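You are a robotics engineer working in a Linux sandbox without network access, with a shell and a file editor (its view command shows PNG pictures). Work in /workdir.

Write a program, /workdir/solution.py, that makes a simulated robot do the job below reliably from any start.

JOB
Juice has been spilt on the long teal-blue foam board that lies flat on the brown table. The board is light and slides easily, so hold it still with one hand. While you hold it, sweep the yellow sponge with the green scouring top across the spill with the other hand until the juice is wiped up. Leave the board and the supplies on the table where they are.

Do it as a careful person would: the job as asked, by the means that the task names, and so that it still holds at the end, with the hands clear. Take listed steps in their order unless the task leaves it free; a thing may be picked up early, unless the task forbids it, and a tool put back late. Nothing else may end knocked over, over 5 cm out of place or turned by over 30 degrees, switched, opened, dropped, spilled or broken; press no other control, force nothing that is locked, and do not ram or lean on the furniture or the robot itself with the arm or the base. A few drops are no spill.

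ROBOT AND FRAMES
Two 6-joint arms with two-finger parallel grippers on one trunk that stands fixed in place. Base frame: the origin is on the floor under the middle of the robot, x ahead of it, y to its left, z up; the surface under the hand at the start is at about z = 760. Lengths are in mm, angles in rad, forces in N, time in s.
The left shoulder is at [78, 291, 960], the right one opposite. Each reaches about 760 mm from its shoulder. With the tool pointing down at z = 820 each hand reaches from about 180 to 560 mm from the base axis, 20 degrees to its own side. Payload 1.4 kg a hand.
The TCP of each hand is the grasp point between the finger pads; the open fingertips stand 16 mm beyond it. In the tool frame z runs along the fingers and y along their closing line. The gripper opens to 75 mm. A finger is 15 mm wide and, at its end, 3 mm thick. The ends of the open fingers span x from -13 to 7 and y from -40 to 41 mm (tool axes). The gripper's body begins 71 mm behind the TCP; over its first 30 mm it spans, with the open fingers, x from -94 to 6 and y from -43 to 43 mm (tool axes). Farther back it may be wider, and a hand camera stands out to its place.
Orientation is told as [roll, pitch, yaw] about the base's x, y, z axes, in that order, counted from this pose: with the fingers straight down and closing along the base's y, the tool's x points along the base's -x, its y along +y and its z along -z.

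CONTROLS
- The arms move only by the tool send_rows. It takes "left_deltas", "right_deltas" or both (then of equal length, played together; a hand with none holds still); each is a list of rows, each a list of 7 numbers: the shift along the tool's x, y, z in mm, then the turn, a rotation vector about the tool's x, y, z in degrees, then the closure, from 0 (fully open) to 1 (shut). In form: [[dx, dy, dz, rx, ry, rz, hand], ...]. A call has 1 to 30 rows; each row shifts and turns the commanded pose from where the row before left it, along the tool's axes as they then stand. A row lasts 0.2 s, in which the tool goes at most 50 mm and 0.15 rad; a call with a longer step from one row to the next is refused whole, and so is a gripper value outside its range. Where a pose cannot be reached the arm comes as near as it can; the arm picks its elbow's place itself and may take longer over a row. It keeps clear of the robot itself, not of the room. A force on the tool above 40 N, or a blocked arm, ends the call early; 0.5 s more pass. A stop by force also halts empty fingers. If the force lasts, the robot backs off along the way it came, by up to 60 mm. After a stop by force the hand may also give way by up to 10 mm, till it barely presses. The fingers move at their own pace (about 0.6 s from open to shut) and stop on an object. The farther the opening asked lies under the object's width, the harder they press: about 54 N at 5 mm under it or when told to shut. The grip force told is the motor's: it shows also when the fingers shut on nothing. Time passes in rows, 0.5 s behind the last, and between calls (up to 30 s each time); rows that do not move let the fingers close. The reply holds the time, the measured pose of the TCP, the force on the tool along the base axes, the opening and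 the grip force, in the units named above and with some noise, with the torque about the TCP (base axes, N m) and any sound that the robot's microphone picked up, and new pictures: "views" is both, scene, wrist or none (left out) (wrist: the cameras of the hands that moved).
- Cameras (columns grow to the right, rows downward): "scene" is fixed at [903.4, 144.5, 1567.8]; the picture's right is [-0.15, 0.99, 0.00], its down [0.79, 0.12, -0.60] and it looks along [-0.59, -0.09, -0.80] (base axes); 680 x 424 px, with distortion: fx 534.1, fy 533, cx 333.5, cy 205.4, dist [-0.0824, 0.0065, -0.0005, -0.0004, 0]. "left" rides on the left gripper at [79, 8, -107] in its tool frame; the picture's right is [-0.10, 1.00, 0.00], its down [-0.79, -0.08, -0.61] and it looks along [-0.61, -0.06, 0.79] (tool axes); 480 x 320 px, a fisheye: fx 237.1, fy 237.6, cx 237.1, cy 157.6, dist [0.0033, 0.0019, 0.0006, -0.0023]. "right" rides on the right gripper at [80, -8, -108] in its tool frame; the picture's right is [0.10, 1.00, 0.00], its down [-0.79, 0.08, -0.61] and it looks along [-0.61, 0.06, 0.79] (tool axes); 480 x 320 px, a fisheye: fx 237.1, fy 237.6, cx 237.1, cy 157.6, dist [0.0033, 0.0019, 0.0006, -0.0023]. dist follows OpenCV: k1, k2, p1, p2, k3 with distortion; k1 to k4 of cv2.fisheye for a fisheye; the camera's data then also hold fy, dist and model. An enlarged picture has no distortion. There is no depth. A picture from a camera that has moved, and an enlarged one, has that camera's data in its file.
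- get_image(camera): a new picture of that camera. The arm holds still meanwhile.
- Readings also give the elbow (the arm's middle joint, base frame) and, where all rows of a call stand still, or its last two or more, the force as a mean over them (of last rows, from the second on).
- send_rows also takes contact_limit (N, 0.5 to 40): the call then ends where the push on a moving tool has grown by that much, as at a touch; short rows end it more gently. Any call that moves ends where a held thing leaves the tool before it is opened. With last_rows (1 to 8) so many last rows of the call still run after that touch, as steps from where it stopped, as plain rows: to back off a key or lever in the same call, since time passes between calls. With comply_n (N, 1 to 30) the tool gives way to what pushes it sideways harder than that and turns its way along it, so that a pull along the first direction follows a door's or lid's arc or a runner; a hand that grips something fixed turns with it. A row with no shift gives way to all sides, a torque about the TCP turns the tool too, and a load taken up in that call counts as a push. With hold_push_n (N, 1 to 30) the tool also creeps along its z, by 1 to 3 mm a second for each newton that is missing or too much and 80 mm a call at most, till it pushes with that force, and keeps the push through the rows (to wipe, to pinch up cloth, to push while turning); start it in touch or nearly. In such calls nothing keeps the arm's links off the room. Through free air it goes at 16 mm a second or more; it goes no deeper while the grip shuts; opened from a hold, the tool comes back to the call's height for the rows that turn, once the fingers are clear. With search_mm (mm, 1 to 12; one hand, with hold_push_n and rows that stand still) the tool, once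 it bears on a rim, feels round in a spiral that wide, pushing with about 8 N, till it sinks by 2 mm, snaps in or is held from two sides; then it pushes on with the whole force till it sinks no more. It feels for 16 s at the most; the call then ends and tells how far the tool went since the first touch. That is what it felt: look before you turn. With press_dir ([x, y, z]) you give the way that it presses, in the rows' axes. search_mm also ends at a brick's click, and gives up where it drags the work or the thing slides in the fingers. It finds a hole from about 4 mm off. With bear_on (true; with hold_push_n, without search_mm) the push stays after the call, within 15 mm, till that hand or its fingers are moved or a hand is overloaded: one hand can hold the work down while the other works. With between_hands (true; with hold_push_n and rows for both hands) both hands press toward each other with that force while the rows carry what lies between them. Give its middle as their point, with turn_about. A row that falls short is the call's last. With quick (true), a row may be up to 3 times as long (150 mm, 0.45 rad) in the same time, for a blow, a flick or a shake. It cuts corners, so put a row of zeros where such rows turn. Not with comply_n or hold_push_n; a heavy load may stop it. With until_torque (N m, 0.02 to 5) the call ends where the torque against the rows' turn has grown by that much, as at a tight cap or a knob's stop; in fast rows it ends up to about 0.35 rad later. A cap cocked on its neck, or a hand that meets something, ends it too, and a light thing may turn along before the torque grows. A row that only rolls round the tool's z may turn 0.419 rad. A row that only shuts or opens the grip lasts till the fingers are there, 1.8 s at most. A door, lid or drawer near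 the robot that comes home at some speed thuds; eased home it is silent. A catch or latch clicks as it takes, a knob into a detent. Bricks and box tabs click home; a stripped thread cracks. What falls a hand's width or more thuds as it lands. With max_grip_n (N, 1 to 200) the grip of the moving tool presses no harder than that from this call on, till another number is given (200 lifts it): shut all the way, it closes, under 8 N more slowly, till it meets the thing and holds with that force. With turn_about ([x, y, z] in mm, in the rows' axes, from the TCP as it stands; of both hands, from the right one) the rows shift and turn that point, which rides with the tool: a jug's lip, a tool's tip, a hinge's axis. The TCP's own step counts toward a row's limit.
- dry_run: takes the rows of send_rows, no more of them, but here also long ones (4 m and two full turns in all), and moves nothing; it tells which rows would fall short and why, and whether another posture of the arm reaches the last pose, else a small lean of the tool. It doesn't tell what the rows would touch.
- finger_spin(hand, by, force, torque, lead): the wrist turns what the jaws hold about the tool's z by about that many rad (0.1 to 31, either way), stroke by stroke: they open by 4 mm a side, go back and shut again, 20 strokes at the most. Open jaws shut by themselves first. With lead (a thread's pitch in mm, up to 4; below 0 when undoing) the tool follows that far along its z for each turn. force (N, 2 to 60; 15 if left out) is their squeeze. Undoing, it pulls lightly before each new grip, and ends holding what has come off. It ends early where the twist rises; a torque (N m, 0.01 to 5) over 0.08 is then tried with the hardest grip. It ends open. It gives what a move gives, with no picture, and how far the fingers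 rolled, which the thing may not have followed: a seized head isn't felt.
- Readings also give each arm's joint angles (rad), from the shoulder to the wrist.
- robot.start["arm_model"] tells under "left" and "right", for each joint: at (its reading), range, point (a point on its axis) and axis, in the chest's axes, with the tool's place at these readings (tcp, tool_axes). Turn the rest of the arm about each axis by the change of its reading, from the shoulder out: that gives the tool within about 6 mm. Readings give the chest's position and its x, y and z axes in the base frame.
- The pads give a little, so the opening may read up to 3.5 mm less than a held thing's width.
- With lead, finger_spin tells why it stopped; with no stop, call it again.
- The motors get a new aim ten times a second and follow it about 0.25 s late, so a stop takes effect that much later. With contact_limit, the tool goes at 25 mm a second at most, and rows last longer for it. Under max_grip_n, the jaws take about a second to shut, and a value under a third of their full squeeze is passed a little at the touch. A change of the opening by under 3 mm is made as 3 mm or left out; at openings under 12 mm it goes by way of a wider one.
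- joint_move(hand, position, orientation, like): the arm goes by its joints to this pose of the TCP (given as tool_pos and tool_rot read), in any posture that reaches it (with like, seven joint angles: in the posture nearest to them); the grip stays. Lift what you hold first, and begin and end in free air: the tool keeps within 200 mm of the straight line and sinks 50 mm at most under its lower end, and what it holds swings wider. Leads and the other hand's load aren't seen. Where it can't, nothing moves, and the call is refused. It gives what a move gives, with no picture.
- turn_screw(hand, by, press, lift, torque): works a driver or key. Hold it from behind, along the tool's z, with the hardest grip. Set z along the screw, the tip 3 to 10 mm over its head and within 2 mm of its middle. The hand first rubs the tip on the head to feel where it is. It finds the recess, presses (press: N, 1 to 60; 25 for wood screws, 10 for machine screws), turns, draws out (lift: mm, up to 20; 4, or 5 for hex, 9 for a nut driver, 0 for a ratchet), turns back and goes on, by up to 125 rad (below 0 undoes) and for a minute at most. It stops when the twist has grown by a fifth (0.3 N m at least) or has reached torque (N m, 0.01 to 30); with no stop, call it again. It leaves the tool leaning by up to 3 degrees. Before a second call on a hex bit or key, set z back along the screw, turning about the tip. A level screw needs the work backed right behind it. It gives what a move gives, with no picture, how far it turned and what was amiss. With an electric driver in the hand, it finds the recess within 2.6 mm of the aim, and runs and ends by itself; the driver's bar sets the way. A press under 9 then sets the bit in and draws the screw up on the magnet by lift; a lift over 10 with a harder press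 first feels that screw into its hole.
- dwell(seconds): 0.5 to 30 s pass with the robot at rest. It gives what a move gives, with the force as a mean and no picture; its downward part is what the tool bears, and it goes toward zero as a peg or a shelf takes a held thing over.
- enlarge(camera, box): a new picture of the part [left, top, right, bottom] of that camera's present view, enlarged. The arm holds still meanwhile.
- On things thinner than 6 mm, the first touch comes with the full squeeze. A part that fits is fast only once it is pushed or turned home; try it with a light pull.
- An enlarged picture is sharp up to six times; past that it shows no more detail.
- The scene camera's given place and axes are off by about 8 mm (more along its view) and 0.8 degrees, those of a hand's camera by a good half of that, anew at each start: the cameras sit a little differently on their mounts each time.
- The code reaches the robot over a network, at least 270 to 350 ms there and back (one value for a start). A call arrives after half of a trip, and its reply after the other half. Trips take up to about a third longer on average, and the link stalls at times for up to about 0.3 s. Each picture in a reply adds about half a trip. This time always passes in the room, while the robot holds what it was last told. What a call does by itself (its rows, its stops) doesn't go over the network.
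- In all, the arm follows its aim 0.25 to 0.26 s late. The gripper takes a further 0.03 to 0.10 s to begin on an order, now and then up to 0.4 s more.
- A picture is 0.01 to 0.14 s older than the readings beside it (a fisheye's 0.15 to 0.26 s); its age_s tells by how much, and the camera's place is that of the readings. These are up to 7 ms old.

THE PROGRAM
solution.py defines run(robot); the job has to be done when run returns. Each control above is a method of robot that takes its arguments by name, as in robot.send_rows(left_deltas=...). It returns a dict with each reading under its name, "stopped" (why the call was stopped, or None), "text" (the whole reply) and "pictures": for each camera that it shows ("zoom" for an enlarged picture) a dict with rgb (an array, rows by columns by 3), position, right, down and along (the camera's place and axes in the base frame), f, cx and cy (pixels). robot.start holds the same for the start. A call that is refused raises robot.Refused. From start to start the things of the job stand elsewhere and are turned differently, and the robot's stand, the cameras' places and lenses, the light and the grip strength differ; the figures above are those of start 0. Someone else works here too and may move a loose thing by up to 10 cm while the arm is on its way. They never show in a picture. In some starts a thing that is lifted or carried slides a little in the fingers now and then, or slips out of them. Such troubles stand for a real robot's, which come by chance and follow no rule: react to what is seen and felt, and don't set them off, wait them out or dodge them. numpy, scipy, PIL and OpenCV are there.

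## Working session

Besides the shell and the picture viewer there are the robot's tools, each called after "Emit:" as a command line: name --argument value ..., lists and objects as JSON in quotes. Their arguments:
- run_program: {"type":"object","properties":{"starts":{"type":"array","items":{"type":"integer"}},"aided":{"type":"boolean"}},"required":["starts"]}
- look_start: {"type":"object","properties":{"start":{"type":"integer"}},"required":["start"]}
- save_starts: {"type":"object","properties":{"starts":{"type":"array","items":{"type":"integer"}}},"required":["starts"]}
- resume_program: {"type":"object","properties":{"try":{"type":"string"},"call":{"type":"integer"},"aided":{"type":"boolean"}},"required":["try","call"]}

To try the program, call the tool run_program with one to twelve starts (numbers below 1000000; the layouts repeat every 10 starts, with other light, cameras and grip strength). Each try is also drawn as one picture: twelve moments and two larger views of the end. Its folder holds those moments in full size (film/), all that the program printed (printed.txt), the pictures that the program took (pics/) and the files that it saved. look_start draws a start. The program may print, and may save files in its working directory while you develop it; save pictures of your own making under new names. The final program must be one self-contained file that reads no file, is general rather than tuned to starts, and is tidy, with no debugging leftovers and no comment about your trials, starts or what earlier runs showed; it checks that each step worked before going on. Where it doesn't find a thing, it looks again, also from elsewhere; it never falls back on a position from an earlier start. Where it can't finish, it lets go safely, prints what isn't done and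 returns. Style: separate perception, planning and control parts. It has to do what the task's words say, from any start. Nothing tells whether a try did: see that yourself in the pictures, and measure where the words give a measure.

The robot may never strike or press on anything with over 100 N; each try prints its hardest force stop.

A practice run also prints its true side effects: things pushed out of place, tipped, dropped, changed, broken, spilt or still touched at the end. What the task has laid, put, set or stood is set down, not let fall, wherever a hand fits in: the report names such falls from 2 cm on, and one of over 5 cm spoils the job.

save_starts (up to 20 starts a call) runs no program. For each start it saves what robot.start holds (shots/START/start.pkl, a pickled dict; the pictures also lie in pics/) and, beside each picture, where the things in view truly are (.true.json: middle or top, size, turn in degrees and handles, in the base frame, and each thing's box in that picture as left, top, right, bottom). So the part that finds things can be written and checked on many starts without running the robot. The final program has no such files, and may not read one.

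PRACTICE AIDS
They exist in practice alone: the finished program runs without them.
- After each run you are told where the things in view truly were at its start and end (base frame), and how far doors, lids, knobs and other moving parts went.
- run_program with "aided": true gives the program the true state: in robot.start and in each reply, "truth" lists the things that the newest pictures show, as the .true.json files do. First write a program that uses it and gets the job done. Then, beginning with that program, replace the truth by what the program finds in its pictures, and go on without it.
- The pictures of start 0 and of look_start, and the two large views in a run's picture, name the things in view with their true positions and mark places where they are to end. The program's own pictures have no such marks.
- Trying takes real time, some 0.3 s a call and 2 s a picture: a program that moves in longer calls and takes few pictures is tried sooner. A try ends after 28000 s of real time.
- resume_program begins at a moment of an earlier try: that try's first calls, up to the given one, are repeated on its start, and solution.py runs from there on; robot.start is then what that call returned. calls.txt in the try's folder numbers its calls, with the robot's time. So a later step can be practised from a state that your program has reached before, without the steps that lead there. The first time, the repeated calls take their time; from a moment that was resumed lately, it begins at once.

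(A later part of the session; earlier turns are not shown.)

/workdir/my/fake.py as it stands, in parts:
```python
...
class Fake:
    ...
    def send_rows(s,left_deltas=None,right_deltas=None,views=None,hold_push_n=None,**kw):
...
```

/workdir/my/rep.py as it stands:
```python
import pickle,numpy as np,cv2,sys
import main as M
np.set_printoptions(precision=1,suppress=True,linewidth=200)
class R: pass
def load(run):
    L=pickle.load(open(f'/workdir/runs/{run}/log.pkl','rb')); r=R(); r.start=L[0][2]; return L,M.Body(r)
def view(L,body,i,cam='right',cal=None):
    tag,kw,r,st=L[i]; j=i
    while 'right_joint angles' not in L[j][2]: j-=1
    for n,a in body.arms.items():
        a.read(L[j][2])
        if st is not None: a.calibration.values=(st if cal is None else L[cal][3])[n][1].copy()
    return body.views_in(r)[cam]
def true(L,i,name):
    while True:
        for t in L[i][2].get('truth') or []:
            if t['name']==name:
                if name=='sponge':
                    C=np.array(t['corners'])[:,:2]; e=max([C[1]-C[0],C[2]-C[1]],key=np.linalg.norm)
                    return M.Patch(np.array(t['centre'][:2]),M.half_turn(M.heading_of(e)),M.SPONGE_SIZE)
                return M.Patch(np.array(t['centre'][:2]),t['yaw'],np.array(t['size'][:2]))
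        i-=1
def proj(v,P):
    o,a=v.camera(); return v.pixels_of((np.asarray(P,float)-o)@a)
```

View /workdir/my/b.png

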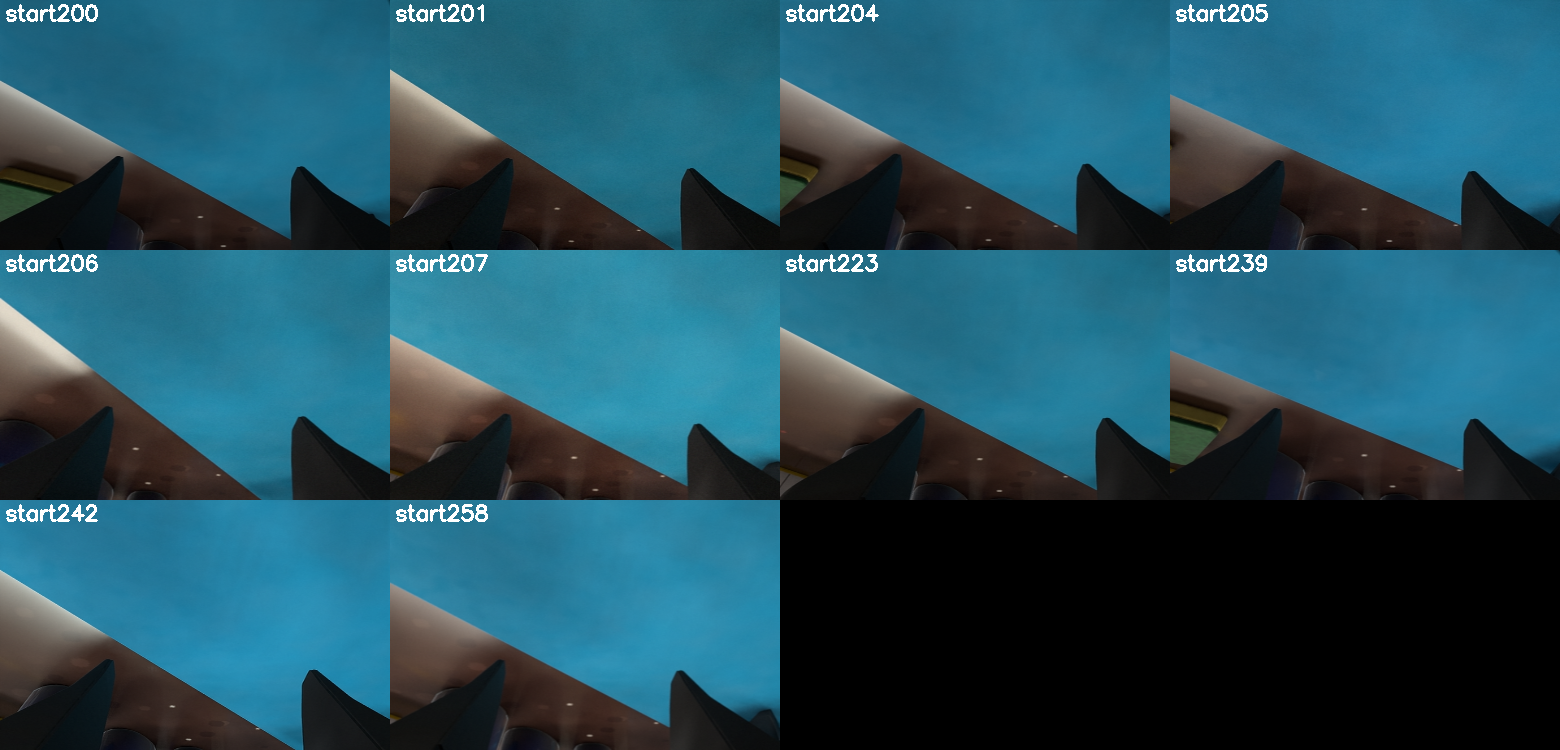

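```bash
cd /workdir; export OMP_NUM_THREADS=1; ls runs/016_start242/pics runs/016_start242/film; cd my; python3 - <<'EOF'
from rep import *
L,b=load('016_start242')
for i,(tag,kw,r,st) in enumerate(L[:24]):
    t=[(t['centre'],t.get('yaw'),t.get('size')) for t in r.get('truth') or [] if t['name']=='sponge']
    print(i,tag,r.get('clock'),t)
print(L[17][2]['text'][:1500]); print(L[18][2]['text'][:1500])
print(np.array(L[18][1]['right_deltas']))
EOF
cat sheet.py
```

```text
runs/016_start242/film:
00_0s.png
01_10s.png
02_18s.png
03_32s.png
04_45s.png
05_58s.png
06_64s.png
07_77s.png
08_91s.png
09_104s.png
10_110s.png
11_125s.png

runs/016_start242/pics:
000_left.json
000_left.png
000_right.json
000_right.png
000_scene.json
000_scene.png
001_left.json
001_left.png
001_right.json
001_right.png
001_scene.json
001_scene.png
005_right.json
005_right.png
006_right.json
006_right.png
009_right.json
009_right.png
010_right.json
010_right.png
011_right.json
011_right.png
013_right.json
013_right.png
027_right.json
027_right.png
030_right.json
030_right.png
032_right.json
032_right.png
033_right.json
033_right.png
035_right.json
035_right.png
038_right.json
038_right.png
039_right.json
039_right.png
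040_right.json
040_right.png
042_right.json
042_right.png
048_right.json
048_right.png
049_right.json
049_right.png
049_scene.json
049_scene.png
050_zoom.json
050_zoom.png
051_zoom.json
051_zoom.png
0 start 0.0 [([554.0, -139.0, 776.0], None, None)]
1 survey 3.7 [([554.0, -139.0, 776.0], None, None)]
2 hold_board 7.5 [([554.0, -139.0, 776.0], None, None)]
3 hold_board 10.0 [([554.0, -139.0, 776.0], None, None)]
4 hold_board/check_board None [([554.0, -139.0, 776.0], None, None)]
5 take_sponge/plan_for_sponge/look_for_sponge 14.3 [([554.0, -139.0, 776.0], None, None)]
6 take_sponge 18.4 [([554.0, -139.0, 776.0], None, None)]
7 take_sponge/line_up 19.9 [([554.0, -139.0, 776.0], None, None)]
8 take_sponge/line_up 22.4 [([554.0, -139.0, 776.0], None, None)]
9 take_sponge/line_up 24.6 [([554.0, -139.0, 776.0], None, None)]
10 take_sponge/close_on_sponge/line_up 26.8 [([554.0, -139.0, 776.0], None, None)]
11 take_sponge/close_on_sponge 31.9 [([560.0, -135.0, 778.0], None, None)]
12 wipe/carry 37.7 [([425.0, 5.0, 791.0], None, None)]
13 wipe 44.7 [([437.0, 37.0, 784.0], None, None)]
14 wipe 51.6 [([410.0, 38.0, 783.0], None, None)]
15 wipe 58.1 [([437.0, 37.0, 784.0], None, None)]
16 return_sponge/carry 63.8 [([557.0, -136.0, 793.0], None, None)]
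17 return_sponge 65.6 [([558.0, -137.0, 778.0], None, None)]
18 return_sponge 70.0 [([521.0, -118.0, 826.0], None, None)]
19 let_go 72.7 [([518.0, -118.0, 824.0], None, None)]
20 take_sponge/plan_for_sponge/look_for_sponge 76.5 [([373.0, -128.0, 778.0], None, None)]
21 take_sponge/plan_for_sponge/look_for_sponge 78.9 [([373.0, -128.0, 778.0], None, None)]
22 take_sponge/plan_for_sponge/look_for_sponge 81.7 [([373.0, -128.0, 778.0], None, None)]
23 take_sponge/plan_for_sponge/look_for_sponge 86.4 [([373.0, -128.0, 778.0], None, None)]
clock: 65.6
left_tool_pos: [364.5, 378.0, 780.2]
left_tool_rot: [0.014, 0.028, -0.019]
left_ft_force: [-1.4, -0.3, 17.0]
left_still pressing with: 15
left_wrist_torque: [-0.1, -0.08, -0.01]
left_finger_gap: 75.0
left_grip_force: 0.0
left_joint angles: [-0.209, 0.593, 0.0, 1.902, 0.67, 1.59, -0.229]
left_elbow: [224.0, 335.1, 1178.9]
right_tool_pos: [552.8, -138.4, 788.9]
right_tool_rot: [0.3, -0.558, -0.916]
right_ft_force: [-0.9, 0.1, 5.9]
right_wrist_torque: [-0.05, 0.1, 0.03]
right_finger_gap: 30.6
right_grip_force: 9.4
right_joint angles: [0.379, 0.796, 0.0, 1.567, 0.298, 1.99, 1.103]
right_elbow: [254.1, -223.1, 1144.9]
right joints allow a turn about the tool's z of: [0.873, -3.316]
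chest position: [-0.5, -0.3, 960.1]
chest axes: [[1.0, 0.0, 0.0003], [0.0, 1.0, 0.0002], [-0.0003, -0.0002, 1.0]]
clock: 70.0
left_tool_pos: [364.5, 378.1, 780.2]
left_tool_rot: [0.014, 0.028, -0.019]
left_ft_force: [0.0, -0.6, 16.7]
left_mean force: [-1.06, 0.14, 16.95]
left_still pressing with: 15
left_wrist_torque: [-0.09, -0.1, -0.05]
left_finger_gap: 75.0
left_grip_force: 0.2
left_joint angles: [-0.209, 0.593, 0.0, 1.902, 0.67, 1.59, -0.229]
left_elbow: [224.0, 335.1, 1178.9]
right_tool_pos: [506.7, -119.6, 854.1]
right_tool_rot: [0.288, -0.557, -0.904]
right_ft_force: [3.1, 0.7, -0.9]
right_mean force: [4.91, 1.95, -1.21]
right_wrist_torque: [0.05, -0.01, 0.05]
right_finger_gap: 74.6
right_grip_force: 0.1
right_joint angles: [0.459, 0.571, 0.0, 1.658, 0.473, 2.023, 1.176]
right_elbow: [206.1, -228.1, 1182.0]
right joints allow a turn about the tool's z of: [0.873, -3.316]
chest position: [-0.4, -0.3, 960.1]
chest axes: [[1.0, 0.0, 0.0002], [0.0, 1.0, 0.0002], [-0.0002, -0.0002, 1.0]]
[[ -9.2   8.7  -9.9  -1.5  -0.4  -0.1   1. ]
 [  0.    0.    0.    0.    0.    0.    0. ]
 [  0.    0.    0.    0.    0.    0.    0. ]
 [  0.    0.    0.    0.    0.    0.    0. ]
 [  0.    0.    0.    0.    0.    0.    0. ]
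 [  0.    0.    0.    0.    0.    0.    0. ]
 [  0.   -0.4 -16.    0.   -0.1   0.    0. ]
 [  0.1  -0.1 -11.9   0.   -0.   -0.    0. ]
 [  0.1  -0.1 -11.9   0.   -0.   -0.    0. ]
 [  0.1  -0.1 -11.9   0.   -0.   -0.    0. ]
 [  0.1  -0.1 -11.9   0.   -0.   -0.    0. ]
 [  0.1  -0.1 -11.9   0.   -0.   -0.    0. ]
 [  0.1  -0.1 -11.9   0.   -0.   -0.    0. ]
 [  0.    0.    0.    0.    0.    0.    0. ]
 [  0.    0.    0.    0.    0.    0.    0. ]]
import sys,glob
from PIL import Image, ImageDraw
def sheet(files,out='my/a.png',cols=4,w=480,gamma=0.8):
    ims=[Image.open(f).convert('RGB') for f in files]
    h=int(w*2/3); im=Image.new('RGB',(w*min(cols,len(ims)),h*((len(ims)+cols-1)//cols)))
    for i,(a,f) in enumerate(zip(ims,files)):
        a=a.resize((w,h)).point(lambda v:int(255*(v/255)**gamma)); ImageDraw.Draw(a).text((3,3),'/'.join(f.split('/')[-3:]),fill=(255,255,0))
        im.paste(a,((i%cols)*w,(i//cols)*h))
    im.save(out)
if __name__=='__main__':
    sheet([f for p in sys.argv[1:] for f in sorted(glob.glob(p))])
```

View /workdir/runs/016_start242/film.png

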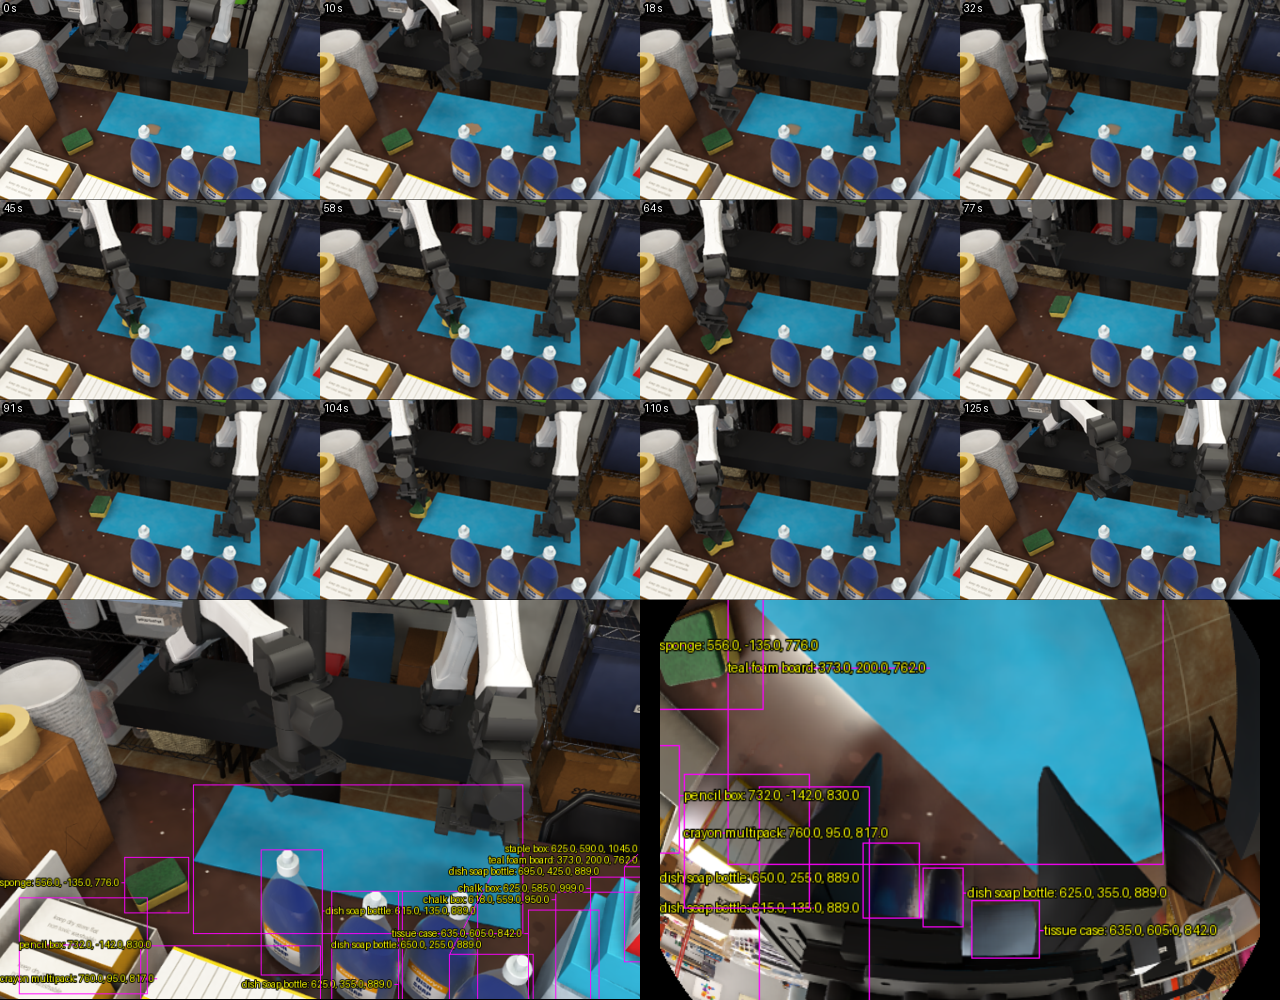

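```bash
cd /workdir; python3 my/sheet.py runs/016_start242/pics/013_right.png runs/016_start242/pics/027_right.png runs/016_start242/pics/030_right.png runs/016_start242/pics/048_right.png; python3 -c "
from PIL import Image
Image.open('runs/016_start242/pics/027_right.png').resize((1200,800),Image.BICUBIC).point(lambda v:int(255*(v/255)**0.7)).save('my/b.png')"
```

```text
(no output)
```

View /workdir/my/a.png

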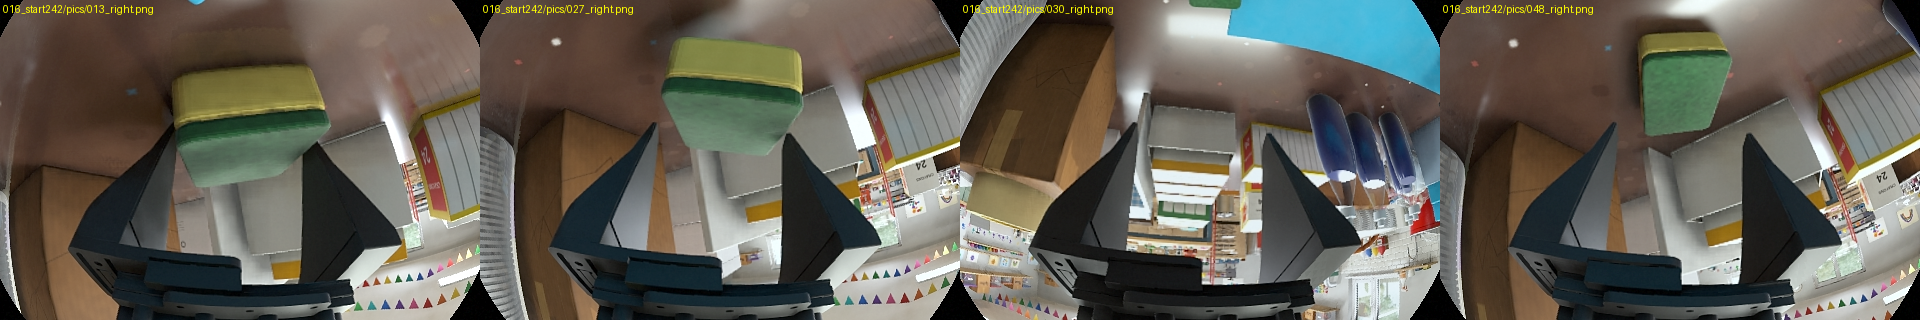

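View /workdir/my/b.png

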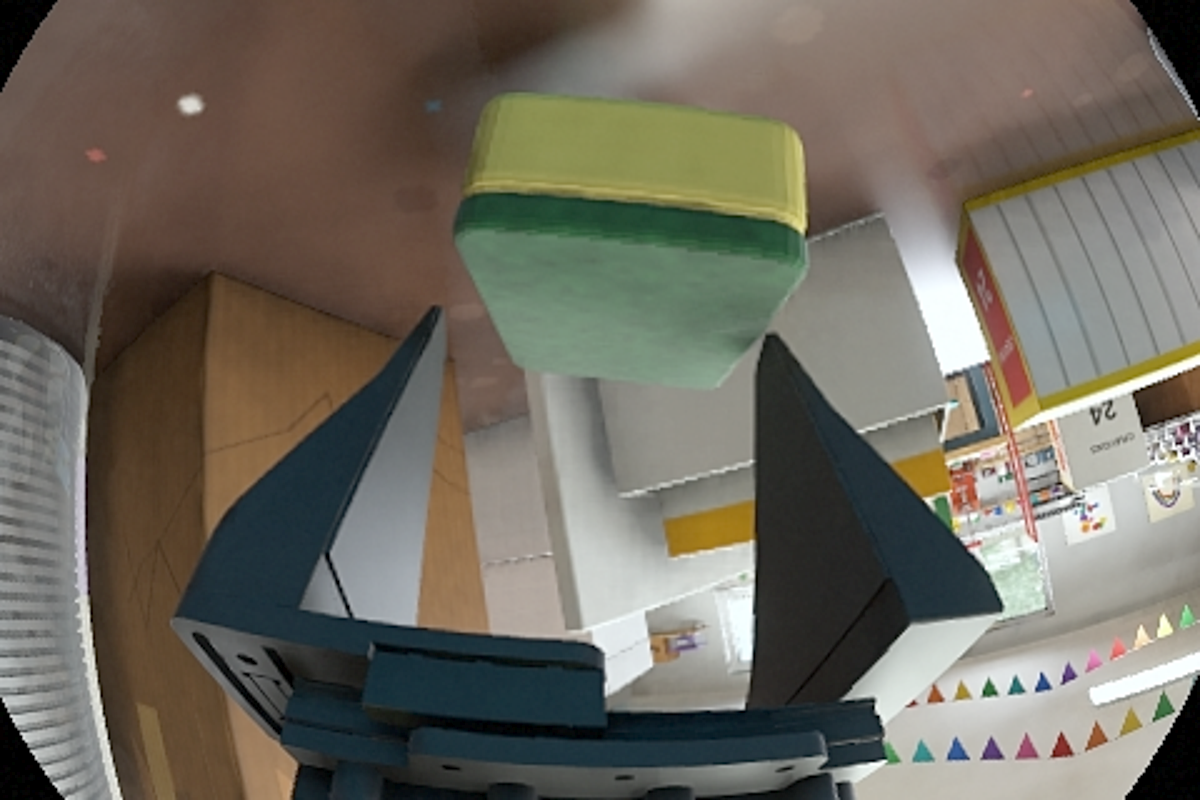

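```bash
cd /workdir; sed -n 1,32p runs/016_start242/calls.txt | cut -c1-160; cat > solution.py <<'EOF'
import numpy as np
def run(robot):
    def show(tag, r):
        print(tag, r["right_tool_pos"], r["right_finger_gap"], r["right_ft_force"], [t["centre"] for t in r.get("truth") or [] if t["name"] == "sponge"], r.get("stopped"))
    show("start", robot.start)
    def z(d, n, c=0.0): return [[0, 0, d / n, 0, 0, 0, c]] * n
    show("dwell", robot.send_rows(right_deltas=z(0, 3), views="wrist"))
    show("down", robot.send_rows(right_deltas=z(80, 7) + z(0, 2), views="wrist"))
    show("up", robot.send_rows(right_deltas=z(-80, 7) + z(0, 2), views="wrist"))
EOF
```

```text
1 3.7 s send_rows
2 7.5 s send_rows
3 10.0 s send_rows
4 10.5 s get_image
5 14.3 s send_rows
6 18.4 s send_rows
7 19.9 s send_rows
8 22.4 s send_rows
9 24.6 s send_rows
10 26.8 s send_rows
11 31.9 s send_rows
12 37.7 s send_rows
13 44.7 s send_rows
14 51.6 s send_rows
15 58.1 s send_rows
16 63.8 s send_rows
17 65.6 s send_rows
18 70.0 s send_rows
19 72.7 s send_rows
20 76.5 s send_rows
21 78.9 s send_rows
22 81.7 s send_rows
23 86.4 s send_rows
24 91.1 s send_rows
25 92.6 s send_rows
26 95.0 s send_rows
27 96.9 s send_rows
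28 99.2 s send_rows
29 104.4 s send_rows
30 108.6 s send_rows
31 110.3 s send_rows
32 114.5 s send_rows
```

Emit:
resume_program --try "016_start242" --call 18 --aided true

```text
start 242: the program ran to its end; ended at 78 s after 3 calls; force stops 0; side effects: teal foam board is still touched; sponge is still touched; picture: runs/017_start242/film.png
truly, at the start (base frame, mm): teal foam board middle [370.0, 200.0, 762.0], turned 90.0 degrees; sponge middle [554.0, -139.0, 776.0]; dish soap bottle middle [615.0, 135.0, 889.0], turned 68.0 degrees; dish soap bottle middle [650.0, 255.0, 889.0], turned 70.0 degrees; dish soap bottle middle [625.0, 355.0, 889.0], turned 62.0 degrees; paper plate pack middle [350.0, -445.0, 895.0], turned 90.0 degrees; masking tape roll middle [530.0, -375.0, 1039.0], turned 90.0 degrees; tall brown box middle [540.0, -370.0, 887.0], turned 80.0 degrees; dish soap bottle middle [695.0, 425.0, 889.0], turned 65.0 degrees
truly, at the end (base frame, mm): teal foam board middle [372.0, 200.0, 762.0], turned 90.0 degrees; sponge middle [521.0, -119.0, 827.0]; pencil box middle [732.0, -142.0, 830.0], turned 87.0 degrees; tall brown box middle [540.0, -370.0, 887.0], turned 80.0 degrees; dish soap bottle middle [625.0, 355.0, 889.0], turned 62.0 degrees; dish soap bottle middle [615.0, 135.0, 889.0], turned 68.0 degrees; pencil box middle [811.0, -146.0, 830.0], turned 87.0 degrees; masking tape roll middle [530.0, -375.0, 1039.0], turned 90.0 degrees; dish soap bottle middle [650.0, 255.0, 889.0], turned 70.0 degrees; white card divider middle [800.0, -249.0, 842.0], turned 87.0 degrees; crayon multipack middle [760.0, 95.0, 817.0], turned 84.0 degrees; dish soap bottle middle [695.0, 425.0, 889.0], turned 65.0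 degrees; chalk box middle [618.0, 559.0, 950.0], turned 70.0 degrees; tissue case middle [635.0, 605.0, 842.0], turned 70.0 degrees; paper plate pack middle [350.0, -445.0, 895.0], turned 90.0 degrees; pencil box middle [890.0, -150.0, 830.0], turned 87.0 degrees
truly, parts that move: lavender stick box right flap turns from -88 (shut) to 60 (open) degrees: 12 at the start, 12 to 12 on the way, 12 at the end
start [506.7, -119.6, 854.2] 74.6 [2.7, 0.3, -1.7] [[521.0, -118.0, 826.0]] None
dwell [506.6, -119.5, 854.3] 74.6 [2.7, 2.2, -2.2] [[520.0, -117.0, 825.0]] None
down [547.0, -138.2, 798.4] 74.6 [-3.3, -0.6, 1.2] [[555.0, -135.0, 777.0]] None
up [507.3, -120.8, 855.4] 74.6 [4.0, 1.2, -1.5] [[521.0, -119.0, 827.0]] None
```

```bash
cd /workdir; cat > my/t_head.py <<'EOF'
import numpy as np
def run(robot):
    def show(tag, r):
        print(tag, r["right_tool_pos"], r["right_finger_gap"], r["right_ft_force"], [t["centre"] for t in r.get("truth") or [] if t["name"] == "sponge"], r.get("stopped"))
    def z(d, n, c=0.0): return [[0, 0, d / n, 0, 0, 0, c]] * n
    def go(tag, rows, **k): show(tag, robot.send_rows(right_deltas=rows, **k))
EOF
cat my/t_head.py > solution.py; cat >> solution.py <<'EOF'
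    go("down", z(90, 8) + z(0, 2))
    go("shut", z(0, 3, 1.0), max_grip_n=14, views="wrist")
    go("open", z(0, 5), views="wrist")
    go("up", z(-90, 8) + z(0, 2), views="wrist")
EOF
```

```text
(no output)
```

Emit:
resume_program --try "016_start242" --call 18 --aided true

```text
start 242: the program ran to its end; ended at 85 s after 4 calls; force stops 0; side effects: teal foam board is still touched; picture: runs/018_start242/film.png
truly, at the start (base frame, mm): teal foam board middle [370.0, 200.0, 762.0], turned 90.0 degrees; sponge middle [554.0, -139.0, 776.0]; dish soap bottle middle [615.0, 135.0, 889.0], turned 68.0 degrees; dish soap bottle middle [650.0, 255.0, 889.0], turned 70.0 degrees; dish soap bottle middle [625.0, 355.0, 889.0], turned 62.0 degrees; paper plate pack middle [350.0, -445.0, 895.0], turned 90.0 degrees; masking tape roll middle [530.0, -375.0, 1039.0], turned 90.0 degrees; tall brown box middle [540.0, -370.0, 887.0], turned 80.0 degrees; dish soap bottle middle [695.0, 425.0, 889.0], turned 65.0 degrees
truly, at the end (base frame, mm): teal foam board middle [372.0, 200.0, 762.0], turned 90.0 degrees; sponge middle [551.0, -137.0, 776.0]; pencil box middle [732.0, -142.0, 830.0], turned 87.0 degrees; tall brown box middle [540.0, -370.0, 887.0], turned 80.0 degrees; dish soap bottle middle [625.0, 355.0, 889.0], turned 62.0 degrees; dish soap bottle middle [615.0, 135.0, 889.0], turned 68.0 degrees; pencil box middle [811.0, -146.0, 830.0], turned 87.0 degrees; masking tape roll middle [530.0, -375.0, 1039.0], turned 90.0 degrees; dish soap bottle middle [650.0, 255.0, 889.0], turned 70.0 degrees; white card divider middle [800.0, -249.0, 842.0], turned 87.0 degrees; crayon multipack middle [760.0, 95.0, 817.0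], turned 84.0 degrees; dish soap bottle middle [695.0, 425.0, 889.0], turned 65.0 degrees; chalk box middle [618.0, 559.0, 950.0], turned 70.0 degrees; tissue case middle [635.0, 605.0, 842.0], turned 70.0 degrees; paper plate pack middle [350.0, -445.0, 895.0], turned 90.0 degrees; pencil box middle [890.0, -150.0, 830.0], turned 87.0 degrees
down [550.5, -140.0, 790.3] 74.6 [-5.2, -0.6, 1.3] [[552.0, -135.0, 776.0]] None
shut [554.3, -140.3, 793.9] 24.3 [-1.4, -0.7, 2.4] [[556.0, -134.0, 778.0]] None
open [553.7, -140.4, 793.3] 75.0 [-2.6, 0.0, 1.1] [[555.0, -136.0, 776.0]] None
up [507.7, -120.2, 857.5] 75.0 [3.5, 1.9, -0.8] [[551.0, -137.0, 776.0]] None
```

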